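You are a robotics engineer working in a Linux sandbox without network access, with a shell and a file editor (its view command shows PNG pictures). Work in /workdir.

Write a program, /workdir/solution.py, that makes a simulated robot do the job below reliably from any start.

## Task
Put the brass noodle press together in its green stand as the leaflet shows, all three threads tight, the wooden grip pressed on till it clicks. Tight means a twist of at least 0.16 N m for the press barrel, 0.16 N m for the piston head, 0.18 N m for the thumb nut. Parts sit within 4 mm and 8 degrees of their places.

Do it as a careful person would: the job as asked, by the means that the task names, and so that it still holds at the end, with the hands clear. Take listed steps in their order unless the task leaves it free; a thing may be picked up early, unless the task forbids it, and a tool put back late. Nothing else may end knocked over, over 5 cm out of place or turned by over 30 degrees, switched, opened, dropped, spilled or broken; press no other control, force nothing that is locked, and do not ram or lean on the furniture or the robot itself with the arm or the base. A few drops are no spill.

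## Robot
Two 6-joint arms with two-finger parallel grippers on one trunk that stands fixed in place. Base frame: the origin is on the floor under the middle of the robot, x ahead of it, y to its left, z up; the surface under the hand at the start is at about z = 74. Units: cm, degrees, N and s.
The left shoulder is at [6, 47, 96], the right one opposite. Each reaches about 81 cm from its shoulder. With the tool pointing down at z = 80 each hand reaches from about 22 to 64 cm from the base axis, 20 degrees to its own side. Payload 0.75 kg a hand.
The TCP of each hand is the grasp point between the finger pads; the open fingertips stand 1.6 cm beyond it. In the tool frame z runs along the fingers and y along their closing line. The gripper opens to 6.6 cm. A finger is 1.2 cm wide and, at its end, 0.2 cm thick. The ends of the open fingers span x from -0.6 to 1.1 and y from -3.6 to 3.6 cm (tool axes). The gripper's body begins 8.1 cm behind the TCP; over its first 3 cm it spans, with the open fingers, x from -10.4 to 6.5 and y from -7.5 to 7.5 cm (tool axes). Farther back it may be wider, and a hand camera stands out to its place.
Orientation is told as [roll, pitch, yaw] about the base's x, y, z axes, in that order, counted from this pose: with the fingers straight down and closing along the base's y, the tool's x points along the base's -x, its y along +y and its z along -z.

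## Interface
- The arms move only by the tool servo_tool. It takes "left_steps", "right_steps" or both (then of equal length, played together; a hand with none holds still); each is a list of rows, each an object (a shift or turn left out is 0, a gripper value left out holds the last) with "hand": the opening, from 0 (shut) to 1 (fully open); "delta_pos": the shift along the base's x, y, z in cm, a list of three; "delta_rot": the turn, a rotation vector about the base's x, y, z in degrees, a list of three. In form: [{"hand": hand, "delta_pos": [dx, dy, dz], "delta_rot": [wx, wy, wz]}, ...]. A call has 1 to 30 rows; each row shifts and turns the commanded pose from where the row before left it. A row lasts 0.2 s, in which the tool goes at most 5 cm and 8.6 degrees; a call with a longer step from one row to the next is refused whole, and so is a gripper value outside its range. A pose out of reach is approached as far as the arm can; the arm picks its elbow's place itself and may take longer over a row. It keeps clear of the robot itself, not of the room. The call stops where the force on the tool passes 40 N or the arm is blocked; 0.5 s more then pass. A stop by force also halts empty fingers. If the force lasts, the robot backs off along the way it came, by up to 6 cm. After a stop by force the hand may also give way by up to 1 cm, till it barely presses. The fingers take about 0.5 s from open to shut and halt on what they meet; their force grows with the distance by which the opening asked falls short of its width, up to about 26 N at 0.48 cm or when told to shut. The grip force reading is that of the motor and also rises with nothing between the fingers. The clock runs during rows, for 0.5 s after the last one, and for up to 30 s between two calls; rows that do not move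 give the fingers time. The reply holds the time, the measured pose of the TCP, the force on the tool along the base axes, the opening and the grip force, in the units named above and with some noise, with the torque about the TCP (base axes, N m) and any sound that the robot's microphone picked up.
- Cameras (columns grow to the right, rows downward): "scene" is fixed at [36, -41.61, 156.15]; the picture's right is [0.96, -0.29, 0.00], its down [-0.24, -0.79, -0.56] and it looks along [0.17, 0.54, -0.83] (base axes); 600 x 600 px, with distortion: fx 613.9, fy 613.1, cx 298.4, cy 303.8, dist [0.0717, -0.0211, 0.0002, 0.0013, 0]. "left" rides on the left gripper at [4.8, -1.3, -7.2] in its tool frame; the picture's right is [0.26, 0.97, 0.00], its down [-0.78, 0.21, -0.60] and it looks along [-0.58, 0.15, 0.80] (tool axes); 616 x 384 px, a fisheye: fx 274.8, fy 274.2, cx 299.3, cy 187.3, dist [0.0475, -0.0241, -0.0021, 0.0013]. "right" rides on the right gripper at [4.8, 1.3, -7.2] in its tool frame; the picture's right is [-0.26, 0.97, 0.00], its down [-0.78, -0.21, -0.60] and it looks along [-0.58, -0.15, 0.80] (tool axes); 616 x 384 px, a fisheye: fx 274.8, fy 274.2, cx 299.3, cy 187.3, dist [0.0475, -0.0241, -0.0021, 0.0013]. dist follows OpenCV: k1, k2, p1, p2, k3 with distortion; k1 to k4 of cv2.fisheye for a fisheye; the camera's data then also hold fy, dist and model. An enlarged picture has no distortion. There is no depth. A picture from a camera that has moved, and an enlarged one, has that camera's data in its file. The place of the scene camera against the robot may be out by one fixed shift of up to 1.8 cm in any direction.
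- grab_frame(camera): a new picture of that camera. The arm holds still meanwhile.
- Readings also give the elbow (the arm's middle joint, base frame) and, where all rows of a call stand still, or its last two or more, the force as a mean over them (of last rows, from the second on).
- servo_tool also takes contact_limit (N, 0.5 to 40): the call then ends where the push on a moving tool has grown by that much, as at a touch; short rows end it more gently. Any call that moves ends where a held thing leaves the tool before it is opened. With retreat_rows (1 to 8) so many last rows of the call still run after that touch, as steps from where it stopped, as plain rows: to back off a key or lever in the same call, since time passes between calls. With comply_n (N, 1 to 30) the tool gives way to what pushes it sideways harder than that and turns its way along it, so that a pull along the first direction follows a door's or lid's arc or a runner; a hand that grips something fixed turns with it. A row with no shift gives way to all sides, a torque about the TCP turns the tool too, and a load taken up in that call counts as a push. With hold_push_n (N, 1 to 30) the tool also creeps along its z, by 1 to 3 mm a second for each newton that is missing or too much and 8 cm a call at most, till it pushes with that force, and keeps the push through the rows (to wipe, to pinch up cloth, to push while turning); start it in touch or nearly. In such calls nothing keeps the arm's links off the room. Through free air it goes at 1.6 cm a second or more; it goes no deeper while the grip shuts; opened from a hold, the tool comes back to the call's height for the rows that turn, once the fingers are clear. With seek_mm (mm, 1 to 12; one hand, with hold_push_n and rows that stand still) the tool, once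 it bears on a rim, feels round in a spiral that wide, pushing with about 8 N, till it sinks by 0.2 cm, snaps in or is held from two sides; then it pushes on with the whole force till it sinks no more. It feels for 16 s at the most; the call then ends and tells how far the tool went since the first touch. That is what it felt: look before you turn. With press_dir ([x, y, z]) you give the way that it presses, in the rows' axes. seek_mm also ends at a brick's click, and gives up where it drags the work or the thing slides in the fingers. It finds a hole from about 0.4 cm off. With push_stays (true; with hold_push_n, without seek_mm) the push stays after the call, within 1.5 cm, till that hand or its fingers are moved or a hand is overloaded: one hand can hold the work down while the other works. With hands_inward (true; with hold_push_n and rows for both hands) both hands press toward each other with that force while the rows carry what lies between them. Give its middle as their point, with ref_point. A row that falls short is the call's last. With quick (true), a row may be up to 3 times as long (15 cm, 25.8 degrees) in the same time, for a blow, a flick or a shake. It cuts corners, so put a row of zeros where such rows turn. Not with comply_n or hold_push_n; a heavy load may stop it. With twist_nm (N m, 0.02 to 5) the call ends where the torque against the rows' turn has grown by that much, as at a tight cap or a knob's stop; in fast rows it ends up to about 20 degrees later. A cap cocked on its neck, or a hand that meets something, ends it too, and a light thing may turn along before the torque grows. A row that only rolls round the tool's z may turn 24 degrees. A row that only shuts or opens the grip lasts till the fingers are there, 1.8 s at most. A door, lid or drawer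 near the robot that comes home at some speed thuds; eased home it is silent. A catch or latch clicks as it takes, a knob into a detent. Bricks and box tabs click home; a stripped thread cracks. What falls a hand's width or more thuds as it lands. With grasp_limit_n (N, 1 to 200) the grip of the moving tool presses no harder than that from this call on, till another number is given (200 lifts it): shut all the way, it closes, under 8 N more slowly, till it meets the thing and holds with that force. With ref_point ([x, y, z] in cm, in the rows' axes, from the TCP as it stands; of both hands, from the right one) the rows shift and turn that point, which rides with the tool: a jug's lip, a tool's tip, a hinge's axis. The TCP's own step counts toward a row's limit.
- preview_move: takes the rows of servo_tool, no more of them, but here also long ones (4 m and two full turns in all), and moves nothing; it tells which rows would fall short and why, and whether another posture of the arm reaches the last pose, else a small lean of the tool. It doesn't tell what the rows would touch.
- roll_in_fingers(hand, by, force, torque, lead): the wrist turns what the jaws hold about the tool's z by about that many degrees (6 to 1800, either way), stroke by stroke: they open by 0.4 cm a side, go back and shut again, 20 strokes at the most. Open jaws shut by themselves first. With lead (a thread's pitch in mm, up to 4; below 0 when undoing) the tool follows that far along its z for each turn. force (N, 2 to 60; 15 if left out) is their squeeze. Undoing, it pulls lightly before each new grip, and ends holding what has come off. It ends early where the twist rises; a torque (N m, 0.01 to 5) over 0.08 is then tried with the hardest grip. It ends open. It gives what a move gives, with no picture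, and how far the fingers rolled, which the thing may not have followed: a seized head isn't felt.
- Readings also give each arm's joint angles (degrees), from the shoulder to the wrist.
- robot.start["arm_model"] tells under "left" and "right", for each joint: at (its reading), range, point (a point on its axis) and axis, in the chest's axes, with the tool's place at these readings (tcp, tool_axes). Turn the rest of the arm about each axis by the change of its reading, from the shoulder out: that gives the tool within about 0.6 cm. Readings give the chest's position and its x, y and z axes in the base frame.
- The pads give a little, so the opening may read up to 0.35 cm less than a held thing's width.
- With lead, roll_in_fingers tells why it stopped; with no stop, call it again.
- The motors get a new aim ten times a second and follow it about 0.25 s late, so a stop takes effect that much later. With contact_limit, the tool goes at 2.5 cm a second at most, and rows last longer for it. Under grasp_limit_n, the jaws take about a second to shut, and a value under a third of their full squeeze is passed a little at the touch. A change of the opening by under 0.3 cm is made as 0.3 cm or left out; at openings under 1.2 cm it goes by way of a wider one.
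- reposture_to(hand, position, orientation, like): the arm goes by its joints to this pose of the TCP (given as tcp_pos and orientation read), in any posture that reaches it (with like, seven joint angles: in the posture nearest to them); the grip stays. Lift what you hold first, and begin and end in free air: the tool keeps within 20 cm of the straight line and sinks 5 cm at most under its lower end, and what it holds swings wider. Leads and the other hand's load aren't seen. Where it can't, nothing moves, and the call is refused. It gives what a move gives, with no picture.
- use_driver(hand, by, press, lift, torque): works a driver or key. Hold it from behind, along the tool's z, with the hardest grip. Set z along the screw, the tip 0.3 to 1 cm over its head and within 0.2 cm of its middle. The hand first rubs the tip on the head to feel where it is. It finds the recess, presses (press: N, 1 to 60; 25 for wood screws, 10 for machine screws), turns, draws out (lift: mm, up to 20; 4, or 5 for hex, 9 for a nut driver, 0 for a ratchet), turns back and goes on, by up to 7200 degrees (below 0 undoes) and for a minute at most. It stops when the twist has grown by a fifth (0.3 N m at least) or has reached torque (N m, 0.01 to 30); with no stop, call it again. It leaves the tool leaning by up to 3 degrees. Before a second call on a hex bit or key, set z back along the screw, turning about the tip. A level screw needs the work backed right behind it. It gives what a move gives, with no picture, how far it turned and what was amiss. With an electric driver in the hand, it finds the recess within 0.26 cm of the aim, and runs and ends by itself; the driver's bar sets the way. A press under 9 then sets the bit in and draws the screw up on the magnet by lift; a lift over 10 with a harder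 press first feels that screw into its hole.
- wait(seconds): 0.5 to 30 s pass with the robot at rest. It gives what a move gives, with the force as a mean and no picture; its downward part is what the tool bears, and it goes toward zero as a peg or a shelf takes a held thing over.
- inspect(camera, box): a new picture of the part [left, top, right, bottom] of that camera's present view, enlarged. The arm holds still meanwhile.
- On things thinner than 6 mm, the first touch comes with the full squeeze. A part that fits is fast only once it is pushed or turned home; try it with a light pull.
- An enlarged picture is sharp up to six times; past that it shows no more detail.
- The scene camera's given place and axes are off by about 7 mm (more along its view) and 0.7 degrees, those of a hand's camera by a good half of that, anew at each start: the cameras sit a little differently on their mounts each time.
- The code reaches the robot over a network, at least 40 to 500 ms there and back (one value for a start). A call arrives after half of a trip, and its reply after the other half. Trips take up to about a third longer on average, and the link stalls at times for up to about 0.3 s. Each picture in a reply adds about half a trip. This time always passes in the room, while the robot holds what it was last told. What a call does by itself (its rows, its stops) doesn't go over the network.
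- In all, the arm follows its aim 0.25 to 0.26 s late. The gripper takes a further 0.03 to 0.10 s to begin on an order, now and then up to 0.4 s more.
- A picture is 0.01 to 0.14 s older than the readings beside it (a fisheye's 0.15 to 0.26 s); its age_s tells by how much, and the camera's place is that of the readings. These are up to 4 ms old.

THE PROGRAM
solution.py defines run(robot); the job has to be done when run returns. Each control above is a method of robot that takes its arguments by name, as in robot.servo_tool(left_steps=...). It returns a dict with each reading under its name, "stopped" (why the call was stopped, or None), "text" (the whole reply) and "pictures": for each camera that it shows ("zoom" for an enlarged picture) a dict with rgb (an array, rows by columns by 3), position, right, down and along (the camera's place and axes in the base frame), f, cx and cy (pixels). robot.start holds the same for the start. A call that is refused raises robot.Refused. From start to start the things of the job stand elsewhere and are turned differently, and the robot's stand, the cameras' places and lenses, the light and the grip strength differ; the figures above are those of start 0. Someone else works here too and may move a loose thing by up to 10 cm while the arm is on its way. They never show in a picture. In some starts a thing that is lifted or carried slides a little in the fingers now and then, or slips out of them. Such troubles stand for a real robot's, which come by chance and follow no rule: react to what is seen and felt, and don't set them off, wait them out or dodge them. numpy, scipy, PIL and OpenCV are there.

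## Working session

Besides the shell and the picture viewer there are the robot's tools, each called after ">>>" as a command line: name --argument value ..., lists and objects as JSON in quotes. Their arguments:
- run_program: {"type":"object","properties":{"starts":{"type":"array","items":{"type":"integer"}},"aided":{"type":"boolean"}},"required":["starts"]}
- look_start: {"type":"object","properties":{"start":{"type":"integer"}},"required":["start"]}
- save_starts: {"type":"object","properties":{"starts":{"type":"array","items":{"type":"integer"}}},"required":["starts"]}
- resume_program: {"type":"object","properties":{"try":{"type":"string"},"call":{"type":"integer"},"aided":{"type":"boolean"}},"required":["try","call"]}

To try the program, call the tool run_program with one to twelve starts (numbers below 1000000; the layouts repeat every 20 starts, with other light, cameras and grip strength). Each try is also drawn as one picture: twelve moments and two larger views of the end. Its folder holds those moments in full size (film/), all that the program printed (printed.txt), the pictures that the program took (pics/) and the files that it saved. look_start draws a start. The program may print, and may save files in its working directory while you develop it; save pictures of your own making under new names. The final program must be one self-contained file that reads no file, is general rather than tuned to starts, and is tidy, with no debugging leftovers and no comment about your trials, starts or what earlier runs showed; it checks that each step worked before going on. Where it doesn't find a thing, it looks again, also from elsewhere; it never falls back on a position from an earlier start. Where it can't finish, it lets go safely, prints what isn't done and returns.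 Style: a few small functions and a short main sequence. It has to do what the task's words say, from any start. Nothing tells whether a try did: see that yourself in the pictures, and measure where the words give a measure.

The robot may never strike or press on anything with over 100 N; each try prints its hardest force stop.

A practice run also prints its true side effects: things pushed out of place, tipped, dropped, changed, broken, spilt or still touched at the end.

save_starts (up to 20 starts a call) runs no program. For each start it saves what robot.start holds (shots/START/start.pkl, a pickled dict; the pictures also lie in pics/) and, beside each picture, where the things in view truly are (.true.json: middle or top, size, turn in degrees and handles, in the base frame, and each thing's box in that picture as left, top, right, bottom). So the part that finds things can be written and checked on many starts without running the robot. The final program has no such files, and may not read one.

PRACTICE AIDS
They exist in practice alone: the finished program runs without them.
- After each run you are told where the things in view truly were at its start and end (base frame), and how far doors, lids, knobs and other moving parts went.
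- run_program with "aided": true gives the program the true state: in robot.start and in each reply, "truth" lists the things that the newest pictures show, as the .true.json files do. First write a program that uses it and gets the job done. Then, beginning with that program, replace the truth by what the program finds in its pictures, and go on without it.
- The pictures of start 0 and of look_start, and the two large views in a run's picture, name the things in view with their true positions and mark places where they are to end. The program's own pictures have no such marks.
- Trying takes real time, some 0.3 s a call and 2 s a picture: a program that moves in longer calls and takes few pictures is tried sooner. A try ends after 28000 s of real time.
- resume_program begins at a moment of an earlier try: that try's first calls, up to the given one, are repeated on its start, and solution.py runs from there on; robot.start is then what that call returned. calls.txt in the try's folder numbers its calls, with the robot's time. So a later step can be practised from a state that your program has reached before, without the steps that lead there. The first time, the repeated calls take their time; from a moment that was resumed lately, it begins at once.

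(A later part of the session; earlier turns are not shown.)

```bash
cd /workdir && cat src/f_job.py; cat dev/wrap.py
```

```text
# ---------------------------------------------------------------- putting parts in place

@dataclass
class Part:
    base: str           # what it goes on
    seat: tuple         # where its foot rests once it is set down, in the axes of that thing
    leans: tuple        # how far the fingers may lean from plumb
    height: float       # how far over its foot they hold it
    back: float         # how far the TCP stays short of its axis
    width: float        # how wide it is there
    drop: float = 0.0   # how far over its seat the fingers have to let it go
    period: int = 5     # it fits again after a turn by so many degrees
    pitch: float = 0.0  # of its thread

    @property
    def opening(self):
        return min(self.width + 2.2, 6.6)


PARTS = {
    "ring": Part("stand", (0, 0, 1.4), (25, 35, 43), 1.4, 1.3, 5.76, drop=0.3, period=180),
    "disc": Part("ring", (0, 0, 0.3), (25, 35, 43), 0.2, 1.4, 4.8, drop=1.7),
    "barrel": Part("ring", (0, 0, 1.1), (25, 35, 45), 7.6, 1.0, 4.96, pitch=0.2),
    "head": Part("barrel", (0, 0, 6.5), (43, 52), 2.25, 0.4, 5.78, pitch=0.2),
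    "crank": Part("head", (0, 0, 10.1), (43, 35), 1.2, 0.9, 2.26, period=360),
    "washer": Part("head", (0, 0, 11.6), (43, 35), 0.25, 1.0, 2.16, drop=0.7),
    "nut": Part("head", (0, 0, 12.5), (43, 35), 1.1, 0.9, 2.55, pitch=0.1),
    "grip": Part("crank", (5.2, 0, 0.8), (43, 52), 2.4, 0.6, 2.1),
}


def seat(bench, name, turn=0):
    """The pose of a part that is set down in its place."""
    part = PARTS[name]
    return pose(apply(bench[part.base].pose, part.seat), UP * (bearing(bench["stand"].pose[:, 0]) + turn))


def room(hand, T, points):
    """The least distance between the blocks of a hand at pose T and the given points."""
    points = apply(inv(T), points[norm(points - T[:3, 3], axis=1) < 22])
    return min(block.distance(points).min(initial=9) for block in hand)


def strain(arm, T, part, points):
    """Grows as coming down to a grasp nears the arm's limits or the given points; over 1 it is unsafe."""
    hands = gripper(part.width), gripper(part.opening)
    clear = min(room(hand, raised(T, dz), points) for hand in hands for dz in (0, 2, 5, 9))
    return np.exp(-min(arm.ease(T), arm.ease(raised(T, 5))) / 8) + np.exp(-(clear + 0.3) / 0.5)


def grasps(bench, name, arm, lean):
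    """The ways for an arm to take a part and bring it to its seat: (cost, arm, hand pose, turn in the seat)."""
    part, thing, goal = PARTS[name], bench[name], seat(bench, name)
    points, own = np.vstack([other.outline() for other in bench.others(name)]), thing.outline(1)
    grasp, place = apply(thing.pose, UP * part.height), apply(goal, UP * (part.height + part.drop))
    costs = {swing: strain(arm, leaning(place, lean, arm.facing(place) + swing, part.back), part, points)
             for swing in range(-90, 91, 5)}
    for heading in arm.facing(grasp) + np.arange(-110, 111, 5):
        T = leaning(grasp, lean, heading, part.back)
        cost = strain(arm, T, part, np.vstack([points, own]))
        swing = heading + bearing(goal[:, 0]) - bearing(thing.pose[:, 0]) - arm.facing(place)
        for turn in range(0, 360, part.period):
            yield cost + costs.get(5 * round(wrap(swing + turn) / 5), 9), arm, T, turn


def plan(bench, name):
    """The easiest grasp, by the nearer arm and with the part's usual lean unless that comes hard."""
    arms, options = sorted(bench.arms, key=lambda arm: norm(bench[name].pose[:3, 3] - arm.points[1])), []
    for arm, lean in product(arms, PARTS[name].leans):
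        options += grasps(bench, name, arm, lean)
        cost, *best = min(options, key=lambda option: option[0])
        if cost < 0.7:
            break
    if cost > 2:
        raise Trouble(f"no hand can bring the {name} to its place")
    return best


def locate(bench, name):
    """Looks at a part from above; if it is not where it was last seen, the board is searched anew."""
    for by_hand in (None, False, True):
        if by_hand is not None:
            bench.things.pop(name, None)
            survey(bench, [name], by_hand)
        if name in bench.things:
            arm = overlook(bench, bench[name].pose[:3, 3])
            if bench.look(arm.camera, name, 0.6, 0.3, 0.2, 2):
                return arm
    raise Trouble(f"the {name} is not to be seen")


def find_block(bench, arm):
    """Notes how the block under the washer lies, so that the fingers pass beside it."""
    washer, below = bench["washer"], raised(bench["washer"].pose, -0.8)
    view = arm.camera.view(arm.camera.box(washer.outline(), 2))
    view.screens.append((washer.solids[0], washer.pose))
    grain = view.grain(below)
    turns = [below @ pose(turn=UP * yaw) for yaw in range(0, 180, 3)]
    bench.things["block"] = Thing("block", max(turns, key=lambda T: view.agrees(grain, SHAPES["block"], T)), 1, 1, 1)


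def pick(bench, name):
    """Takes a part in hand; returns the turn that it is to have in its seat."""
    part, thing, (arm, T, turn) = PARTS[name], bench[name], plan(bench, name)
    take_turn(bench, arm).grip(part.opening)
    travel(bench, arm, raised(T, 4))
    for _ in range(2):
        before = thing.pose[:3, 3]
        if not bench.look(arm.camera, name, 0.12, 0.08, 0.15, 0.5):
            raise Trouble(f"the {name} is no longer under the hand")
        T = pose(thing.pose[:3, 3] - before) @ T
        point = apply(T, (0, 0, part.back))
        arm.settle(raised(T, 2), point + 2 * UP, 0.12)
    if arm.lower(T, point) > 1 or abs(arm.grip(0) + 0.1 - part.width) > 0.4:
        raise Trouble(f"the fingers missed the {name}")
    thing.ride(arm)
    return turn


def hand_over_seat(bench, name, turn, height):
    """The hand pose that has the held part plumb at a height over its seat, and the place of its foot then."""
    goal = raised(seat(bench, name, turn), height)
    return goal @ inv(bench[name].local), goal[:3, 3]


def set_down(bench, name, turn):
    """Lines the held part up over its seat by sight and lowers it; tells whether it went in."""
    part, thing, arm = PARTS[name], bench[name], bench[name].hand
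    hover = max(bench[part.base].outline()[:, 2].max() - seat(bench, name)[2, 3], part.drop) + 0.9
    for slack in (1, 0.15):
        if not bench.look(arm.camera, name, 0.25 * slack, 0.25 * slack, 3 * slack, 2 * slack):
            raise Trouble(f"the {name} is not seen in the hand")
        bench.look(arm.camera, part.base, 0.15 * slack, 0.05, 0.2, 2 * slack)
        arm.settle(*hand_over_seat(bench, name, turn, hover), 0.1 if slack == 1 else 0.05)
    arm.lower(*hand_over_seat(bench, name, turn, part.drop))
    bench.look(arm.camera, name, 0.15, 0.2, 2, 1)
    return seated(bench, name, part.drop)


def seated(bench, name, height=0.0):
    T, goal, period = bench[name].pose, raised(seat(bench, name), height), PARTS[name].period
    miss = gap(goal, T)
    return norm(miss[:2]) < 0.35 and miss[2] < 0.3 and tilt_of(T) < 5 and abs(wrap(miss[5], period)) < 5


def press_home(bench, name):
    """Presses the held part down, a little harder with each step, till it is heard to snap on."""
    arm, place = bench[name].hand, seat(bench, name)[:3, 3]
    for _ in range(25):
        miss = place - bench[name].pose[:3, 3]
        arm.shift([*(0.8 * miss[:2]), -0.4])
        if any(sound in arm.reply["text"] for sound in ("snap", "click")):
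            return
    raise Trouble(f"the {name} does not click")


def place(bench, name, turn):
    part, thing, arm = PARTS[name], bench[name], bench[name].hand
    above = bench[part.base].outline()[:, 2].max() - seat(bench, name)[2, 3] + 3
    travel(bench, arm, hand_over_seat(bench, name, turn, above)[0])
    for _ in range(3):
        if set_down(bench, name, turn):
            break
        arm.go(raised(arm.pose, seat(bench, name)[2, 3] + above - thing.pose[2, 3]))
    else:
        raise Trouble(f"the {name} does not go into its place")
    if name == "grip":
        press_home(bench, name)
        arm.go(raised(arm.pose, 0.05))
    thing.ride(None)
    thing.pose = seat(bench, name, turn)
    arm.grip(min(part.width + 1.5, 6.6))
    arm.go(raised(arm.pose, 2.5))
    if not (bench.look(arm.camera, name, 0.15, 0.15, 1, 2) and seated(bench, name)):
        raise Trouble(f"the {name} is not in its place")


def let_go(bench):
    """Leaves both hands empty and clear; a part that is still held goes back to where it was taken from."""
    for thing in bench.things.values():
        if arm := thing.hand:
            if arm.grip(0) > 1:
                T = thing.origin @ inv(thing.local)
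                travel(bench, arm, raised(T, 2))
                arm.settle(raised(T, 1), thing.origin[:3, 3] + UP, 0.15)
                arm.lower(T, thing.origin[:3, 3])
            thing.hand, thing.pose = None, thing.origin
    for arm in bench.arms:
        if arm["opening"] < 6.4:
            arm.grip(min(arm["opening"] + 1.5, 6.6))
        park(bench, arm)
        arm.grip(6.6)


def fit(bench, name):
    for _ in range(4):
        try:
            arm = locate(bench, name)
            if name == "washer":
                find_block(bench, arm)
            if not seated(bench, name):
                place(bench, name, pick(bench, name))
            return
        except Trouble as trouble:
            print(f"{trouble}; trying again")
            let_go(bench)
    raise Trouble(f"the {name} could not be put in its place")


# ---------------------------------------------------------------- threads

TWIST = 0.24


def plan_strokes(bench, name):
    """The arm, the lean and the run of headings that give the longest safe stroke round a part."""
    part, options = PARTS[name], []
    points = np.vstack([other.outline() for other in bench.others(name)] + [bench[name].outline()])
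    axis, hand = apply(bench[name].pose, UP * part.height), gripper(part.opening)
    points = points[(norm(points - axis, axis=1) > part.width / 2 + 1)]
    for arm, lean in product(bench.arms, range(30, 51, 4)):
        headings = []
        for heading in arm.facing(axis) + np.arange(55, -56, -5):
            T = leaning(axis, lean, heading, part.back)
            margin = min(arm.ease(raised(T, -0.6)), arm.ease(T), 20 * (room(hand, raised(T, -0.6), points) - 0.3))
            headings = headings + [(heading, margin)] if margin > 3 else []
            if headings:
                turns, margins = np.transpose(headings)
                options.append((turns[0] - turns[-1] + min(margins), arm, lean, turns))
    return max(options, key=lambda option: option[0])[1:]


def swing_back(arm, path, point):
    """Swings the open hand back along a stroke, again and with a truer aim if it does not end at its start."""
    for _ in range(6):
        if not arm.follow(path[::-1]):
            break
        miss = arm.miss(path[0], point)
        arm.sag = arm.sag + 0.6 * (arm.reach(path[0], arm.q) - arm.q)
        if norm(miss[:2]) < 0.25 and abs(miss[2]) < 0.25:
            return
        path = path[:5]
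        arm.follow(path[1:])
    raise Trouble("the hand does not come back to the start of its stroke")


def tighten(bench, name):
    """Screws a part down, stroke by stroke, till two strokes running meet the twist."""
    part, thing = PARTS[name], bench[name]
    arm, lean, headings = plan_strokes(bench, name)
    take_turn(bench, arm).grip(part.opening)
    travel(bench, arm, raised(leaning(apply(thing.pose, UP * part.height), lean, headings[0], part.back), 3))
    bench.look(arm.camera, name, 0.1, 0.08, 0.3)
    loose, axis = thing.pose[2, 3], apply(thing.pose, UP * part.height)

    def stroke(point, sink=0.0):
        return [leaning(point - UP * sink * k, lean, heading, part.back)
                for heading, k in zip(headings, np.linspace(0, 1, len(headings)))]

    arm.go(*stroke(axis + 3 * UP))
    swing_back(arm, stroke(axis + 3 * UP), axis + 3 * UP)
    arm.lower(stroke(axis)[0], axis)
    turned, stops = 0, 0
    while stops < 2 and turned < 2.5 * 360 * 0.6 / part.pitch:
        point = axis - UP * min(turned / 360 * part.pitch, 0.6)
        if turned:
            swing_back(arm, stroke(point)[:int(last / 5) + 2], point)
        if abs(arm.grip(0) + 0.1 - part.width) > 0.4:
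            raise Trouble(f"the fingers missed the {name}")
        before = arm.pose
        stops = 0 if arm.follow(stroke(point, 0.35)[1:], twist_nm=TWIST) else stops + 1
        last = -gap(before, arm.pose)[5]
        turned += last
        arm.grip(part.opening)
    arm.go(raised(arm.pose, 3))
    thing.pose = raised(thing.pose, -0.6)
    if not (stops and bench.look(arm.camera, name, 0.15, 0.3, 0.3) and loose - thing.pose[2, 3] > 0.45):
        raise Trouble(f"the {name} is not tight")


def run(robot):
    bench, left = Bench(robot), list(PARTS)
    try:
        for arm in bench.arms:
            side = np.sign(arm.points[1, 1])
            arm.go(leaning((25, 32 * side, 97), 5, -40 * side))
        if not any(find_stand(bench, camera) for camera in (bench.scene, *[arm.camera for arm in bench.arms])):
            raise Trouble("the stand is not to be seen")
        calibrate(bench)
        survey(bench, PARTS)
        while left:
            fit(bench, left[0])
            if PARTS[left[0]].pitch:
                tighten(bench, left[0])
            left.pop(0)
        let_go(bench)
    except Trouble as trouble:
        print(f"{trouble}. Not done: {', '.join(left)}")


# ======== development hooks
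import pickle, time, builtins
np.set_printoptions(precision=2, suppress=True, linewidth=200)
NOTES = open("notes.txt", "w", buffering=1)
def note(*a): print(*a, file=NOTES)
class Log:
    def __init__(s, r): s.r = r; s.start = r.start; s.Refused = r.Refused; s.log = [('start', {}, {k: v for k, v in r.start.items() if k != 'pictures'})]; s.truth = {}; s.last = r.start
    def __getattr__(s, n):
        def f(**k):
            o = getattr(s.r, n)(**k); s.log.append((n, k, {a: b for a, b in o.items() if a != 'pictures'})); s.last = o
            if 'pictures' in o and 'zoom' in o['pictures']: s.pic = {a: b for a, b in o['pictures']['zoom'].items() if a != 'rgb'}
            if o.get('truth'): s.truth = {x['name'].split()[-1]: x for x in o['truth']}
            ex = [l for l in o['text'].split('\n') if l and not l.startswith(('left_', 'right_', 'time_s', 'chest', 'truth')) and 'f, cx and cy' not in l and 'joints allow' not in l]
            if ex and n not in ('grab_frame', 'inspect'): note('   >>', len(s.log) - 1, n, ' | '.join(ex)[:300])
            return o
        return f
LOOKS = []; G = {}
HALF = dict(stand=1.05, ring=.75, disc=.1, barrel=4.2, head=6.45, crank=1.85, washer=.15, nut=.9, grip=2.25)
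def error(bench, name, T=None):
    t = G['robot'].truth.get(name); T = bench[name].pose if T is None else T
    if not t: return None
    S = pose((51.1, 4, 74.9), UP * -90) @ inv(bench['stand'].pose) @ T if G.get('cal') else T
    c = apply(S, UP * HALF[name]); e = c - t['centre']
    if tilt_of(S) < 2: e[2] = S[2, 3] - t['foot_top_z'][0]
    return np.r_[e, wrap(bearing(S[:, 0]) - t['yaw'], 180) if name in ('ring', 'crank', 'stand') else 0, tilt_of(S), t['tilt']]
_refine = refine
def refine(view, thing, T):
    out = _refine(view, thing, T); G['fit'] = (view.pose, view.screens, thing.pose, thing.doubt, T, out); return out
_look = Bench.look
def look(self, camera, name, *slack):
    before = self[name].pose; ok = _look(self, camera, name, *slack); r = G['robot']; T, doubt, match = G['fit'][-1]
    e = error(self, name, T)
    note(f"  look {len(r.log)-1} {camera.name} {name} {'held' if self[name].hand else ''} {ok} m={match:.2f} moved", gap(before, T), 'sd', np.sqrt(doubt.diagonal()[:3]), 'ERR', e)
    LOOKS.append(dict(call=len(r.log) - 1, cam=camera.name, name=name, held=bool(self[name].hand), ok=ok, pic=r.pic, view=G['fit'][0], prior=G['fit'][2], doubt=G['fit'][3], start=G['fit'][4], T=T, match=match,
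        others={t.name: t.pose for t in self.others(name)}, hand=camera.arm.pose if camera.arm else None, opening=float(camera.arm['opening']) if camera.arm else None, q=camera.arm.q if camera.arm else None,
        truth=r.truth.get(name), stand=self['stand'].pose, cal=G.get('cal'), err=e))
    return ok
Bench.look = look
def traced(f, after=None):
    def g(*a, **k):
        r = G['robot']; t0 = time.time(); n0 = len(r.log) - 1
        if len(a) > 1 and isinstance(a[1], str): G['part'] = a[1]
        args = [x if isinstance(x, (str, int, float, bool)) else getattr(x, 'side', '') for x in a]
        note(f"{f.__name__} {args} call {n0} t={r.log[-1][2].get('time_s')}")
        try: out = f(*a, **k)
        except Trouble as e:
            note(f"{f.__name__} TROUBLE {e} call {len(r.log)-1}"); raise
        if after: after(out, *a)
        return out
    return g
def after_cal(out, bench):
    G['cal'] = True
    for a in bench.arms: note('  ', a.side, 'off', a.offset, 'mount', gap(a.camera.given, a.camera.mount))
    note('   stand', gap(pose((51.1, 4, 74.9), UP * -90), bench['stand'].pose))
def after_survey(out, bench, names, *a):
    S = pose((51.1, 4, 74.9), UP * -90) @ inv(bench['stand'].pose)
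    for n in names: note('   found', n, (apply(S, bench[n].pose[:3, 3]), round(bearing((S @ bench[n].pose)[:, 0]))) if n in bench.things else None)
def keep(tag):
    def f(out, bench, *a):
        state = dict(things={n: (t.local, t.doubt, t.hand and t.hand.side, getattr(t, 'origin', None)) for n, t in bench.things.items()}, spots=bench.spots, scene=bench.scene.mount,
            arms={a.side: (a.offset, a.sag, a.aim, a.q, a.camera.given, a.camera.mount, {k: v for k, v in a.reply.items() if k != 'pictures'}) for a in bench.arms})
        pickle.dump(state, open(f"state_{len(G['robot'].log)-1}_{tag}_{a[0] if a and isinstance(a[0], str) else ''}.pkl", 'wb'))
    return f
_calibrate = calibrate; calibrate = traced(calibrate, after_cal); survey = traced(survey, lambda *a: (after_survey(*a), keep('survey')(*a)))
locate = traced(locate); fit = traced(fit, keep('fit')); tighten = traced(tighten, keep('tight')); pick = traced(pick); place = traced(place); set_down = traced(set_down, lambda o, *a: note('   seated', o)); let_go = traced(let_go)
plan = traced(plan, lambda o, *a: note('   plan', o[0].side, 'heading', round(bearing(o[1][:, 2])), 'turn', o[2]))
plan_strokes = traced(plan_strokes, lambda o, *a: note('   strokes', o[0].side, o[1], o[2][[0, -1]]))
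def arm_traced(name, show):
    f = getattr(Arm, name)
    def g(self, *a, **k):
        n0 = len(G['robot'].log); out = f(self, *a, **k); note(f"    {name} {self.side} calls {n0}-{len(G['robot'].log)-1}", *show(self, out, *a, **k)); return out
    setattr(Arm, name, g)
arm_traced('settle', lambda s, o, T, p, w: ('miss', s.miss(T, p), 'rot', gap(s.pose, T)[3:]))
arm_traced('lower', lambda s, o, T, p: ('miss', s.miss(T, p), 'F', s['force']))
arm_traced('grip', lambda s, o, w: (w, '->', o, tr()))
def tr():
    t = G['robot'].truth.get(G.get('part')); return f"TRUE {t['centre']} yaw {t['yaw']} tilt {t['tilt']}" if t else ''
_follow = Arm.follow
def follow(self, path, **k):
    out = _follow(self, path, **k)
    if len(path) > 3 or k: note(f"    swing {len(G['robot'].log)-1} {out} to {bearing(self.pose[:, 2]):.0f}", gap(self.pose, path[-1])[:3], 'T', self['torque'], 'F', self['force'], tr())
    return out
Arm.follow = follow
_send = Arm.send
def send(self, aims, hand=None, **k):
    out = _send(self, aims, hand, **k); SENDS.append((len(G['robot'].log) - 1, self.side, self.aim, self.q, self.sag)); return out
Arm.send = send; SENDS = []
_run = run
def run(robot):
    robot = G['robot'] = Log(robot); t0 = time.time()
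    try: (globals().get('experiment') or _run)(robot)
    finally:
        pickle.dump(robot.log, open('log.pkl', 'wb')); pickle.dump(SENDS, open('sends.pkl', 'wb')); pickle.dump(LOOKS, open('looks.pkl', 'wb')); print('calls', len(robot.log), 'real', round(time.time() - t0))
def restore(robot, path):
    state = pickle.load(open(path, 'rb')); first = pickle.load(open(state_start(path), 'rb'))
    start = robot.start; robot.start = first; bench = Bench(robot); robot.start = start
    bench.spots, bench.scene.mount = state['spots'], state['scene']; G['cal'] = True
    for a in bench.arms: a.offset, a.sag, a.aim, a.q, a.camera.given, a.camera.mount, a.reply = state['arms'][a.side]
    for n, (T, doubt, hand, origin) in state['things'].items():
        t = bench.things[n] = Thing(n, T, 1, 1, 1); t.doubt = doubt; t.origin = origin; t.hand = next((a for a in bench.arms if a.side == hand), None)
    return bench
def state_start(path): return '/workdir/shots/%d/start.pkl' % int(path.split('_start')[1].split('/')[0])
```

```bash
cd /workdir && ls runs; cat dev/y2.py; cat dev/lib.py; sed -n 150,200p runs/035*/notes.txt | cut -c1-220; nproc; free -g
```

```text
002_start8
003_start8
003_start9
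004_start1
005_start1
006_start3
006_start5
006_start6
007_start3
008_start3
009_start6
010_start6
011_start6
012_start6
013_start6
014_start6
015_start6
016_start6
017_start6
018_start6
019_start6
020_start6
021_start6
022_start6
023_start6
024_start6
025_start6
026_start6
027_start6
028_start6
029_start10
030_start11
031_start11
032_start11
033_start11
033_start12
033_start13
034_start13
035_start13

def experiment(robot):
    bench = restore(robot, STATE); left = list(PARTS)[list(PARTS).index(FIRST):]
    try:
        for name in left:
            if not (name == FIRST and SKIP): fit(bench, name)
            if PARTS[name].pitch: tighten(bench, name)
            if name == LAST: break
        let_go(bench)
    except Trouble as trouble: print(trouble)
import pickle,json,time,glob,sys,os,types
exec(''.join(open(f).read() for f in sorted(glob.glob('/workdir/src/*.py'))))
np.set_printoptions(precision=2,suppress=True,linewidth=200)
TRUE=dict(ring=(48.1,20,74.9,-80),disc=(48.1,31,75.9,-90),crank=(47.1,-13.2,74.9,-78),washer=(47.1,-24,75.7,-90),barrel=(61.1,24,74.9,-105),head=(62.1,-13,74.9,-90),nut=(55.1,-24,74.9,-90),grip=(63.1,-24,74.9,-90),stand=(51.1,4,74.9,-90))
TP={k:pose(v[:3],(0,0,v[3])) for k,v in TRUE.items()}
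def load(f):
    p=json.load(open(f.replace('.png','.json'))); p['rgb']=cv2.imread(f)[...,::-1].copy(); return p
def draw(v,solids,T,im=None,col=(0,255,255)):
    if im is None: im=np.clip(v.image,0,255).astype(np.uint8)[...,::-1].copy()
    P,n=v.edges(solids,T,v.screens)
    for p in v.pixels(apply(T,P)):
        if abs(p).max()<5000: cv2.circle(im,tuple(np.round(p*16).astype(int)),16,col,-1,cv2.LINE_AA,4)
    return im
def label(im,t):
    cv2.putText(im,t,(4,22),0,.7,(0,0,0),4,cv2.LINE_AA); cv2.putText(im,t,(4,22),0,.7,(255,255,255),1,cv2.LINE_AA); return im
def mont(ims,cols,size=400,out='/tmp/m.png'):
    ims=[cv2.resize(np.pad(i,((0,max(i.shape[:2])-i.shape[0]),(0,max(i.shape[:2])-i.shape[1]),(0,0))),(size,size),interpolation=cv2.INTER_AREA) for i in ims]; ims+=[ims[0]*0]*(-len(ims)%cols)
    cv2.imwrite(out,np.vstack([np.hstack(ims[i:i+cols]) for i in range(0,len(ims),cols)]))
def fake(n): return types.SimpleNamespace(start=pickle.load(open(f'/workdir/shots/{n}/start.pkl','rb')))
def restore(path):
    state=pickle.load(open(path,'rb')); bench=Bench(fake(int(path.split('_start')[1].split('/')[0])))
    bench.spots, bench.scene.mount = state['spots'], state['scene']
    for a in bench.arms: a.offset, a.sag, a.aim, a.q, a.camera.given, a.camera.mount, a.reply = state['arms'][a.side]
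    for n, (T, doubt, hand, origin) in state['things'].items():
        t = bench.things[n] = Thing(n, T, 1, 1, 1); t.doubt = doubt; t.origin = origin; t.hand = next((a for a in bench.arms if a.side == hand), None)
    return bench
    grip right calls 183-183 3.76 -> 3.74 TRUE [51.1, 3.9, 94.7] yaw -89.0 tilt 0
  look 185 right crank  True m=0.65 moved [ 0.02  0.   -0.01 -0.07  0.27  0.61] sd [0.01 0.01 0.01] ERR [-0.05  0.05  0.17 -0.39  0.15  0.  ]
fit ['', 'washer'] call 185 t=None
locate ['', 'washer'] call 185 t=None
  look 187 right washer  True m=0.61 moved [-1.03  0.    0.55  0.02 -0.03 -0.  ] sd [0.05 0.03 0.14] ERR [ 0.09  0.02 -0.04  0.    0.38  0.  ]
pick ['', 'washer'] call 188 t=None
plan ['', 'washer'] call 188 t=None
   plan right heading -7 turn 160
    grip right calls 189-189 4.36 -> 4.33 TRUE [47.1, -24.0, 75.8] yaw -90.0 tilt 0
  look 191 right washer  True m=0.60 moved [-0.07 -0.02  0.13 -0.08  0.05  0.  ] sd [0.04 0.01 0.03] ERR [ 0.02 -0.01  0.09  0.    0.35  0.  ]
    settle right calls 192-193 miss [ 0.03 -0.01 -0.07] rot [ 0.51 -1.05 -0.41]
  look 194 right washer  True m=0.57 moved [-0.02  0.    0.04  0.01  0.1  -0.  ] sd [0.04 0.01 0.02] ERR [-0.   -0.    0.12  0.    0.26  0.  ]
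    settle right calls 195-194 miss [ 0.02  0.02 -0.05] rot [ 0.47 -1.05 -0.39]
    lower right calls 195-203 miss [-0.32 -0.15 -0.13] F [-1.  -0.9  1. ]
    grip right calls 204-204 0 -> 2.07 TRUE [47.1, -23.7, 76.0] yaw -88.0 tilt 5
place ['', 'washer', 160] call 204 t=1056.5
set_down ['', 'washer', 160] call 205 t=1062.2
  look 206 right washer held True m=0.71 moved [-0.28  0.07  0.08  1.52  4.16 -0.02] sd [0.08 0.03 0.02] ERR [-0.06  0.03  0.1   0.    7.42  8.  ]
  look 207 right head  True m=0.67 moved [-0.02 -0.01 -0.01  0.04 -0.01 -0.  ] sd [0.02 0.01 0.03] ERR [-0.07  0.03  0.16  0.    0.33  0.  ]
    settle right calls 208-210 miss [-0.09 -0.01 -0.1 ] rot [-0.68  0.84 -1.24]
  look 211 right washer held True m=0.72 moved [ 0.   -0.01  0.01 -0.04  0.08 -0.03] sd [0.06 0.02 0.02] ERR [-0.12  0.02  0.18  0.    1.24  1.  ]
  look 212 right head  True m=0.57 moved [0.02 0.02 0.   0.01 0.02 0.  ] sd [0.02 0.01 0.02] ERR [-0.04  0.05  0.17  0.    0.31  0.  ]
    settle right calls 213-220 miss [-0.03  0.08  0.06] rot [-0.8   0.47 -0.12]
    lower right calls 221-227 miss [-0.07 -0.06 -0.26] F [-4.2 -2.6  3.6]
  look 228 right washer held True m=0.73 moved [-0.01 -0.03 -0.01 -0.1   0.16  0.09] sd [0.07 0.03 0.02] ERR [-0.11 -0.03  0.22  0.    1.79  2.  ]
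   seated True
    grip right calls 229-229 3.66 -> 3.63 TRUE [50.9, 3.9, 94.9] yaw -20.0 tilt 18
  look 231 right washer  True m=0.45 moved [ 0.03 -0.    0.05 -0.23  0.24 -0.  ] sd [0.05 0.01 0.03] ERR [-0.04  0.04  0.22  0.    0.31  0.  ]
fit ['', 'nut'] call 231 t=None
locate ['', 'nut'] call 231 t=None
  look 233 right nut  True m=0.45 moved [-1.13 -0.2   0.41 -0.   -0.02 -0.  ] sd [0.04 0.02 0.11] ERR [-0.04 -0.04  0.34  0.    0.36  0.  ]
pick ['', 'nut'] call 233 t=None
plan ['', 'nut'] call 233 t=None
   plan right heading 69 turn 65
    grip right calls 234-234 4.75 -> 4.76 TRUE [55.1, -24.0, 75.8] yaw -90.0 tilt 0
  look 236 right nut  True m=0.42 moved [ 0.03  0.01 -0.16 -0.08  0.04 -0.  ] sd [0.01 0.02 0.02] ERR [-0.01 -0.03  0.18  0.    0.34  0.  ]
    settle right calls 237-239 miss [0.   0.06 0.02] rot [ 0.16 -0.95 -0.29]
  look 240 right nut  True m=0.41 moved [-0.01  0.01 -0.05 -0.08 -0.    0.  ] sd [0.01 0.02 0.01] ERR [-0.02 -0.02  0.13  0.    0.38  0.  ]
    settle right calls 241-240 miss [-0.03  0.07  0.  ] rot [ 0.26 -0.93 -0.25]
    lower right calls 241-249 miss [-0.36 -0.01 -0.18] F [-2.1  0.4  2.6]
    grip right calls 250-250 0 -> 2.5 TRUE [55.5, -24.2, 75.8] yaw -89.0 tilt 0
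place ['', 'nut', 65] call 250 t=1141.7
set_down ['', 'nut', 65] call 251 t=1147.4
  look 252 right nut held True m=0.48 moved [ 0.37 -0.25  0.02  1.3  -0.56 -0.02] sd [0.02 0.04 0.01] ERR [-0.05  0.04  0.1   0.    2.81  2.  ]
  look 253 right head  True m=0.56 moved [ 0.02  0.03 -0.01 -0.02  0.01  0.  ] sd [0.04 0.02 0.03] ERR [-0.03  0.08  0.16  0.    0.3   0.  ]
    settle right calls 254-256 miss [-0.07 -0.03 -0.15] rot [-0.84  0.55 -0.02]
  look 257 right nut held True m=0.49 moved [-0.01 -0.05 -0.   -0.48  0.12  0.08] sd [0.02 0.03 0.01] ERR [-0.02  0.05  0.2   0.    0.83  0.  ]
  look 258 right head  True m=0.58 moved [ 0.01 -0.   -0.    0.01 -0.03  0.  ] sd [0.02 0.01 0.02] ERR [-0.02  0.08  0.15  0.    0.33  0.  ]
    settle right calls 259-265 miss [0.08 0.01 0.  ] rot [-0.36  0.43 -0.23]
    lower right calls 266-268 miss [ 0.01  0.   -0.02] F [2.1 3.1 4.8]
  look 269 right nut held True m=0.53 moved [ 0.02 -0.02 -0.02 -0.52  0.09  0.06] sd [0.02 0.04 0.01] ERR [-0.05  0.05  0.16  0.    0.71  0.  ]
2
               total        used        free      shared  buff/cache   available
Mem:               3           0           3           0           0           3
Swap:              0           0           0
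```

View /workdir/start0/pics/000_scene.png

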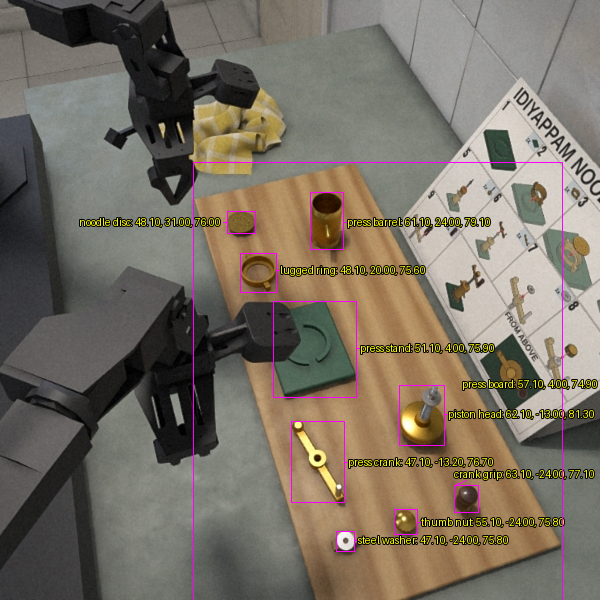

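```bash
cd /workdir && ls runs/035_start13 | head -40; cat runs/035_start13/printed.txt | tail -30; grep -n -e tighten -e strokes runs/035_start13/notes.txt; sed -n 1,130p runs/035_start13/notes.txt | cut -c1-200
```

```text
calls.txt
film
film.png
log.pkl
looks.pkl
notes.txt
pics
printed.txt
sends.pkl
solution.py
state_102_tight_head.pkl
state_122_survey_.pkl
state_185_fit_crank.pkl
state_231_fit_washer.pkl
state_272_fit_nut.pkl
state_376_tight_nut.pkl
state_426_fit_grip.pkl
the crank is no longer under the hand; trying again
calls 432 real 1529
1:tighten ['', 'head'] call 0 t=549.5
2:plan_strokes ['', 'head'] call 0 t=549.5
3:   strokes right 46 [92.3  2.3]
204:tighten ['', 'nut'] call 272 t=None
205:plan_strokes ['', 'nut'] call 272 t=None
206:   strokes left 46 [ 11.42 -98.58]
tighten ['', 'head'] call 0 t=549.5
plan_strokes ['', 'head'] call 0 t=549.5
   strokes right 46 [92.3  2.3]
    grip right calls 1-1 6.6 -> 6.59 TRUE [51.2, 4.0, 89.8] yaw -61.0 tilt 0
  look 3 right head  True m=0.56 moved [-0.05  0.02 -0.06  0.12  0.29  0.  ] sd [0.01 0.02 0.01] ERR [-0.08  0.05  0.13  0.    0.21  0.  ]
    swing 4 True to 4 [ 0.71 -0.05  1.63] T [0.03 0.01 0.12] F [-10.6 -19.5   0.9] TRUE [51.2, 4.0, 89.8] yaw -65.0 tilt 0
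    swing 5 True to 96 [ 0.47 -0.51 -0.12] T [-0.05 -0.04 -0.17] F [-18.2 -13.7   1.5] TRUE [51.2, 4.0, 89.8] yaw -65.0 tilt 0
    swing 6 True to 74 [ 0.27 -0.06  0.13] T [-0.02  0.08  0.18] F [16.4 13.3 -4.4] TRUE [51.2, 4.0, 89.8] yaw -65.0 tilt 0
    swing 7 True to 94 [ 0.35 -0.26  0.03] T [ 0.04  0.04 -0.15] F [-19.7 -14.6   0. ] TRUE [51.2, 4.0, 89.8] yaw -65.0 tilt 0
    swing 8 True to 72 [0.08 0.33 0.16] T [-0.02  0.14  0.13] F [16.4 11.9 -5. ] TRUE [51.2, 4.0, 89.8] yaw -65.0 tilt 0
    swing 9 True to 93 [ 0.09 -0.08 -0.  ] T [-0.09 -0.07 -0.15] F [-19.4 -13.6   0.4] TRUE [51.2, 4.0, 89.8] yaw -65.0 tilt 0
    lower right calls 10-15 miss [-0.   0.1 -0. ] F [-0.1  0.5  3.2]
    grip right calls 16-16 0 -> 5.73 TRUE [51.2, 4.0, 89.8] yaw -65.0 tilt 0
    swing 17 True to 5 [ 0.02  0.09 -0.32] T [-0.21 -0.09  0.24] F [ -9.9 -18.5   2.8] TRUE [51.1, 4.0, 89.7] yaw -153.0 tilt 0
    grip right calls 18-18 6.6 -> 6.59 TRUE [51.1, 4.0, 89.7] yaw -153.0 tilt 0
    swing 19 True to 92 [-0.06  0.19  0.02] T [ 0.16  0.09 -0.21] F [-19.4 -13.9   3. ] TRUE [51.2, 4.0, 89.7] yaw -127.0 tilt 0
    grip right calls 20-20 0 -> 5.73 TRUE [51.2, 4.0, 89.7] yaw -126.0 tilt 0
    swing 21 True to 5 [ 0.15  0.02 -0.33] T [ 0.03 -0.17  0.25] F [-11.  -21.    2.7] TRUE [51.1, 4.1, 89.7] yaw 147.0 tilt 0
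    grip right calls 22-22 6.6 -> 6.59 TRUE [51.1, 4.0, 89.7] yaw 147.0 tilt 0
    swing 23 True to 93 [ 0.1   0.05 -0.02] T [ 0.13  0.08 -0.17] F [-20.1 -14.2   2.6] TRUE [51.2, 4.0, 89.7] yaw -164.0 tilt 0
    grip right calls 24-24 0 -> 5.66 TRUE [51.1, 4.0, 89.7] yaw -164.0 tilt 0
    swing 25 True to 5 [ 0.03 -0.02 -0.34] T [0.2  0.09 0.14] F [-10.2 -20.9   4. ] TRUE [51.1, 4.1, 89.7] yaw 108.0 tilt 0
    grip right calls 26-26 6.6 -> 6.59 TRUE [51.1, 4.1, 89.7] yaw 108.0 tilt 0
    swing 27 True to 92 [ 0.03 -0.02 -0.04] T [ 0.08  0.08 -0.19] F [-18.9 -13.4   2.6] TRUE [51.2, 4.0, 89.7] yaw 155.0 tilt 0
    grip right calls 28-28 0 -> 5.69 TRUE [51.2, 4.0, 89.7] yaw 155.0 tilt 0
    swing 29 True to 5 [ 0.02 -0.   -0.35] T [-0.2  -0.02  0.23] F [ -9.6 -18.3   4.2] TRUE [51.1, 4.0, 89.6] yaw 68.0 tilt 0
    grip right calls 30-30 6.6 -> 6.59 TRUE [51.1, 4.0, 89.6] yaw 67.0 tilt 0
    swing 31 True to 92 [-0.02  0.1  -0.01] T [ 0.08 -0.01 -0.11] F [-19.3 -13.5   2.1] TRUE [51.2, 4.0, 89.7] yaw 107.0 tilt 0
    grip right calls 32-32 0 -> 5.66 TRUE [51.2, 4.0, 89.7] yaw 107.0 tilt 0
    swing 33 True to 5 [-0.   -0.02 -0.38] T [-0.16 -0.18  0.23] F [-12.4 -21.    4.5] TRUE [51.2, 4.1, 89.6] yaw 19.0 tilt 0
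    grip right calls 34-34 6.6 -> 6.59 TRUE [51.1, 4.1, 89.6] yaw 19.0 tilt 0
    swing 35 True to 93 [ 0.   -0.1  -0.06] T [ 0.13  0.09 -0.17] F [-19.4 -14.3   1.9] TRUE [51.2, 4.0, 89.6] yaw 69.0 tilt 0
    grip right calls 36-36 0 -> 5.69 TRUE [51.2, 4.0, 89.6] yaw 69.0 tilt 0
    swing 37 True to 6 [ 0.02 -0.   -0.37] T [0.25 0.09 0.15] F [ -9.1 -18.9   3.9] TRUE [50.9, 4.1, 89.6] yaw -19.0 tilt 1
    grip right calls 38-38 6.6 -> 6.59 TRUE [51.1, 3.9, 89.6] yaw -19.0 tilt 0
    swing 39 True to 92 [ 0.06  0.06 -0.05] T [ 0.08  0.1  -0.2 ] F [-19.5 -14.6   1.3] TRUE [51.2, 4.0, 89.6] yaw 20.0 tilt 0
    grip right calls 40-40 0 -> 5.69 TRUE [51.2, 4.0, 89.6] yaw 20.0 tilt 0
    swing 41 True to 5 [ 0.1  -0.   -0.38] T [-0.12 -0.05  0.24] F [-11.1 -19.1   4.3] TRUE [51.1, 4.1, 89.6] yaw -67.0 tilt 0
    grip right calls 42-42 6.6 -> 6.59 TRUE [51.1, 4.1, 89.6] yaw -68.0 tilt 0
    swing 43 True to 92 [ 0.05 -0.06  0.11] T [ 0.    0.13 -0.06] F [-4.7 -3.8  2.4] TRUE [51.2, 4.0, 89.6] yaw -35.0 tilt 0
    grip right calls 44-44 0 -> 5.66 TRUE [51.1, 4.0, 89.6] yaw -35.0 tilt 0
    swing 45 True to 5 [-0.02  0.14 -0.23] T [0.02 0.   0.19] F [-10.8 -19.8   3.4] TRUE [51.1, 4.0, 89.5] yaw -122.0 tilt 0
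    grip right calls 46-46 6.6 -> 6.59 TRUE [51.1, 3.9, 89.5] yaw -122.0 tilt 0
    swing 47 True to 92 [-0.08  0.03 -0.03] T [ 0.08  0.1  -0.2 ] F [-13.5  -9.3   2.7] TRUE [51.2, 4.0, 89.5] yaw -113.0 tilt 0
    grip right calls 48-48 0 -> 5.69 TRUE [51.2, 4.0, 89.5] yaw -114.0 tilt 0
    swing 49 True to 5 [ 0.03  0.08 -0.37] T [-0.22 -0.08  0.21] F [ -9.8 -19.    3.7] TRUE [51.1, 4.0, 89.5] yaw 159.0 tilt 0
    grip right calls 50-50 6.6 -> 6.59 TRUE [51.1, 4.0, 89.5] yaw 159.0 tilt 0
    swing 51 True to 92 [0.02 0.07 0.  ] T [ 0.12  0.07 -0.2 ] F [-18.6 -14.    2.4] TRUE [51.2, 4.0, 89.5] yaw -166.0 tilt 0
    grip right calls 52-52 0 -> 5.66 TRUE [51.1, 4.0, 89.5] yaw -165.0 tilt 0
    swing 53 True to 5 [ 0.07  0.04 -0.34] T [0.08 0.09 0.17] F [-11.1 -20.8   3.5] TRUE [51.1, 4.1, 89.5] yaw 107.0 tilt 0
    grip right calls 54-54 6.6 -> 6.59 TRUE [51.1, 4.1, 89.5] yaw 107.0 tilt 0
    swing 55 True to 92 [-0.02  0.03  0.02] T [ 0.13  0.1  -0.17] F [-19.3 -13.9   2.2] TRUE [51.2, 4.0, 89.5] yaw 145.0 tilt 0
    grip right calls 56-56 0 -> 5.66 TRUE [51.2, 4.0, 89.5] yaw 146.0 tilt 0
    swing 57 True to 5 [ 0.05  0.01 -0.32] T [-0.07 -0.08  0.24] F [-12.4 -21.7   4.8] TRUE [51.1, 4.1, 89.4] yaw 58.0 tilt 0
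    grip right calls 58-58 6.6 -> 6.59 TRUE [51.1, 4.1, 89.4] yaw 58.0 tilt 0
    swing 59 True to 92 [-0.01 -0.01 -0.03] T [ 0.07  0.05 -0.2 ] F [-19.7 -14.9   2.7] TRUE [51.2, 4.0, 89.4] yaw 84.0 tilt 0
    grip right calls 60-60 0 -> 5.66 TRUE [51.2, 4.0, 89.4] yaw 84.0 tilt 0
    swing 61 True to 5 [ 0.03  0.01 -0.36] T [-0.11 -0.11  0.25] F [-11.5 -21.    3.7] TRUE [51.0, 4.0, 89.4] yaw -4.0 tilt 0
    grip right calls 62-62 6.6 -> 6.59 TRUE [51.0, 4.0, 89.4] yaw -4.0 tilt 0
    swing 63 True to 92 [-0.    0.01 -0.03] T [ 0.04 -0.06 -0.05] F [-19.1 -14.    2.2] TRUE [51.2, 4.0, 89.4] yaw 25.0 tilt 0
    grip right calls 64-64 0 -> 5.66 TRUE [51.2, 4.0, 89.4] yaw 25.0 tilt 0
    swing 65 True to 5 [-0.1   0.09 -0.17] T [0.16 0.   0.19] F [ -8.6 -20.2   1.8] TRUE [51.0, 4.0, 89.4] yaw -63.0 tilt 0
    grip right calls 66-66 6.6 -> 6.55 TRUE [51.0, 4.0, 89.4] yaw -63.0 tilt 0
    swing 67 True to 92 [ 0.02 -0.04  0.07] T [ 0.11  0.04 -0.14] F [-20.1 -14.    2.5] TRUE [51.1, 4.0, 89.4] yaw -32.0 tilt 0
    grip right calls 68-68 0 -> 5.66 TRUE [51.1, 4.0, 89.4] yaw -32.0 tilt 0
    swing 69 True to 5 [ 0.03  0.03 -0.29] T [ 0.12 -0.01  0.22] F [-10.1 -20.5   2.9] TRUE [51.0, 4.0, 89.3] yaw -120.0 tilt 0
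    grip right calls 70-70 6.6 -> 6.59 TRUE [51.0, 4.0, 89.3] yaw -120.0 tilt 0
    swing 71 True to 92 [-0.04 -0.16 -0.11] T [-0.15  0.1   0.02] F [5.6 5.9 1.5] TRUE [51.1, 4.1, 89.3] yaw -90.0 tilt 0
    grip right calls 72-72 0 -> 5.69 TRUE [51.2, 4.1, 89.4] yaw -90.0 tilt 0
    swing 73 True to 4 [-0.08  0.07 -0.43] T [-0.18 -0.09  0.18] F [ -9.1 -18.6   3.4] TRUE [51.0, 4.0, 89.3] yaw -178.0 tilt 0
    grip right calls 74-74 6.6 -> 6.59 TRUE [51.0, 4.0, 89.3] yaw -178.0 tilt 0
    swing 75 True to 93 [ 0.01  0.09 -0.07] T [ 0.13  0.08 -0.18] F [-19.5 -14.    2.4] TRUE [51.1, 4.0, 89.3] yaw -148.0 tilt 0
    grip right calls 76-76 0 -> 5.69 TRUE [51.1, 4.0, 89.3] yaw -148.0 tilt 0
    swing 77 True to 5 [ 0.04  0.02 -0.39] T [ 0.02 -0.02  0.24] F [-11.5 -20.1   5.4] TRUE [51.1, 4.1, 89.3] yaw 124.0 tilt 0
    grip right calls 78-78 6.6 -> 6.59 TRUE [51.0, 4.1, 89.3] yaw 124.0 tilt 0
    swing 79 True to 92 [0.07 0.03 0.04] T [ 0.05  0.02 -0.04] F [-13.8 -10.1   2.1] TRUE [51.1, 4.1, 89.3] yaw 150.0 tilt 0
    grip right calls 80-80 0 -> 5.66 TRUE [51.1, 4.1, 89.3] yaw 150.0 tilt 0
    swing 81 True to 5 [ 0.09  0.01 -0.28] T [-0.01 -0.05  0.2 ] F [-10.1 -18.9   4. ] TRUE [51.1, 4.1, 89.2] yaw 62.0 tilt 0
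    grip right calls 82-82 6.6 -> 6.59 TRUE [51.1, 4.1, 89.2] yaw 62.0 tilt 0
    swing 83 True to 92 [0.07 0.01 0.06] T [ 0.13  0.05 -0.18] F [-18.4 -13.    2.5] TRUE [51.2, 4.0, 89.2] yaw 84.0 tilt 0
    grip right calls 84-84 0 -> 5.66 TRUE [51.2, 4.1, 89.2] yaw 85.0 tilt 0
    swing 85 True to 5 [ 0.06  0.02 -0.29] T [ 0.08 -0.15  0.22] F [-10.9 -20.2   3.9] TRUE [51.1, 4.1, 89.2] yaw -4.0 tilt 0
    grip right calls 86-86 6.6 -> 6.59 TRUE [51.1, 4.0, 89.2] yaw -4.0 tilt 0
    swing 87 True to 93 [0.02 0.04 0.05] T [ 0.13  0.06 -0.17] F [-19.4 -13.4   2.4] TRUE [51.2, 4.0, 89.2] yaw 35.0 tilt 0
    grip right calls 88-88 0 -> 5.66 TRUE [51.2, 4.0, 89.2] yaw 36.0 tilt 0
    swing 89 True to 5 [ 0.05  0.08 -0.3 ] T [ 0.08 -0.11  0.43] F [-10.5 -20.5   2.6] TRUE [51.1, 4.0, 89.2] yaw -52.0 tilt 0
    grip right calls 90-90 6.6 -> 6.59 TRUE [51.1, 4.0, 89.2] yaw -52.0 tilt 0
    swing 91 True to 92 [0.1  0.12 0.05] T [-0.08 -0.06 -0.19] F [-18.9 -13.6   3. ] TRUE [51.2, 4.0, 89.2] yaw -49.0 tilt 0
    grip right calls 92-92 0 -> 5.66 TRUE [51.2, 4.0, 89.2] yaw -49.0 tilt 0
   >> 93 servo_tool stopped in row 4 (right hand): the torque grew by the amount asked; the commanded pose is now the measured one
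    swing 93 False to 76 [-0.08  0.39 -0.34] T [ 0.07 -0.08 -0.1 ] F [-13.1  -9.9   0.4] TRUE [51.0, 3.9, 89.2] yaw -64.0 tilt 0
    grip right calls 94-94 6.6 -> 6.59 TRUE [51.0, 4.0, 89.2] yaw -64.0 tilt 0
    swing 95 True to 93 [ 0.   -0.25  0.46] T [ 0.11  0.06 -0.16] F [-19.3 -13.9   2. ] TRUE [51.0, 4.0, 89.2] yaw -63.0 tilt 0
    swing 96 True to 73 [0.11 0.27 0.2 ] T [0.02 0.06 0.15] F [14.9 12.1 -6. ] TRUE [51.1, 3.9, 89.2] yaw -65.0 tilt 0
    swing 97 True to 92 [ 0.05 -0.18  0.12] T [ 0.03  0.14 -0.06] F [-10.7  -6.7   2.8] TRUE [51.1, 3.9, 89.2] yaw -65.0 tilt 0
    grip right calls 98-98 0 -> 5.62 TRUE [51.1, 3.9, 89.2] yaw -65.0 tilt 0
   >> 99 servo_tool stopped in row 4 (right hand): the torque grew by the amount asked; the commanded pose is now the measured one
    swing 99 False to 75 [ 0.36 -0.04 -0.4 ] T [ 0.38 -0.18 -0.15] F [-11.6  -8.3  -0.6] TRUE [50.0, 3.3, 89.4] yaw -64.0 tilt 6
    grip right calls 100-100 6.6 -> 6.59 TRUE [51.1, 3.9, 89.2] yaw -65.0 tilt 0
  look 102 right head  True m=0.59 moved [-0.05 -0.12  0.03 -0.05 -0.18 -0.  ] sd [0.02 0.01 0.01] ERR [-0.05  0.03  0.16  0.    0.33  0.  ]
fit ['', 'crank'] call 102 t=None
locate ['', 'crank'] call 102 t=None
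  look 104 right crank  True m=0.62 moved [-0.53  0.1  -0.15  0.06 -0.   -2.  ] sd [0.01 0.02 0.05] ERR [ 0.05 -0.03  0.09  0.11  0.26  0.  ]
pick ['', 'crank'] call 104 t=None
plan ['', 'crank'] call 104 t=None
   plan right heading 88 turn 0
    grip right calls 105-105 4.46 -> 4.49 TRUE [47.1, -13.2, 76.7] yaw -78.0 tilt 0
  look 107 right crank  False m=0.03 moved [ 0.23 -0.1   0.05  0.06 -0.04  0.31] sd [0.04 0.03 0.03] ERR [-3.62  3.27  0.14  7.42  0.31  0.  ]
pick TROUBLE the crank is no longer under the hand call 107
let_go [''] call 107 t=None
    grip left calls 108-108 6.6 -> 6.59 TRUE [51.0, -16.6, 76.7] yaw -85.0 tilt 0
    grip right calls 109-109 5.99 -> 6.01 TRUE [51.0, -16.6, 76.7] yaw -85.0 tilt 0
    grip right calls 111-111 6.6 -> 6.59 TRUE [51.0, -16.6, 76.7] yaw -85.0 tilt 0
locate ['', 'crank'] call 111 t=887.8
  look 113 right crank  False m=0.08 moved [ 1.68  0.59 -0.08  0.09 -0.11 -0.2 ] sd [0.02 0.06 0.13] ERR [-2.19  3.99  0.02  6.9   0.39  0.  ]
survey ['', '', False] call 113 t=None
   found crank (array([ 51.72, -16.53,  74.97]), -83)
  look 124 right crank  True m=0.56 moved [-0.68 -0.04  0.06  0.03 -0.02 -2.25] sd [0.01 0.02 0.05] ERR [0.04 0.02 0.12 0.14 0.33 0.  ]
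pick ['', 'crank'] call 124 t=None
plan ['', 'crank'] call 124 t=None
   plan right heading 83 turn 0
    grip right calls 125-125 4.46 -> 4.49 TRUE [51.0, -16.6, 76.7] yaw -85.0 tilt 0
  look 127 right crank  True m=0.64 moved [-0.07 -0.01 -0.02 -0.26  0.12 -0.25] sd [0.01 0.01 0.01] ERR [-0.03  0.02  0.1  -0.11  0.34  0.  ]
    settle right calls 128-130 miss [-0.03 -0.06  0.01] rot [ 0.13 -0.73 -0.17]
  look 131 right crank  True m=0.64 moved [-0.02  0.01  0.   -0.    0.16 -0.04] sd [0.01 0.   0.01] ERR [-0.05  0.03  0.1  -0.15  0.28  0.  ]
    settle right calls 132-131 miss [-0.08 -0.03  0.03] rot [ 0.2  -0.69 -0.18]
    lower right calls 132-140 miss [-0.27 -0.04 -0.1 ] F [-4.2 -0.3  1. ]
    grip right calls 141-141 0 -> 2.22 TRUE [51.3, -16.6, 76.8] yaw -85.0 tilt 0
place ['', 'crank', 0] call 141 t=945.2
set_down ['', 'crank', 0] call 142 t=950.1
```

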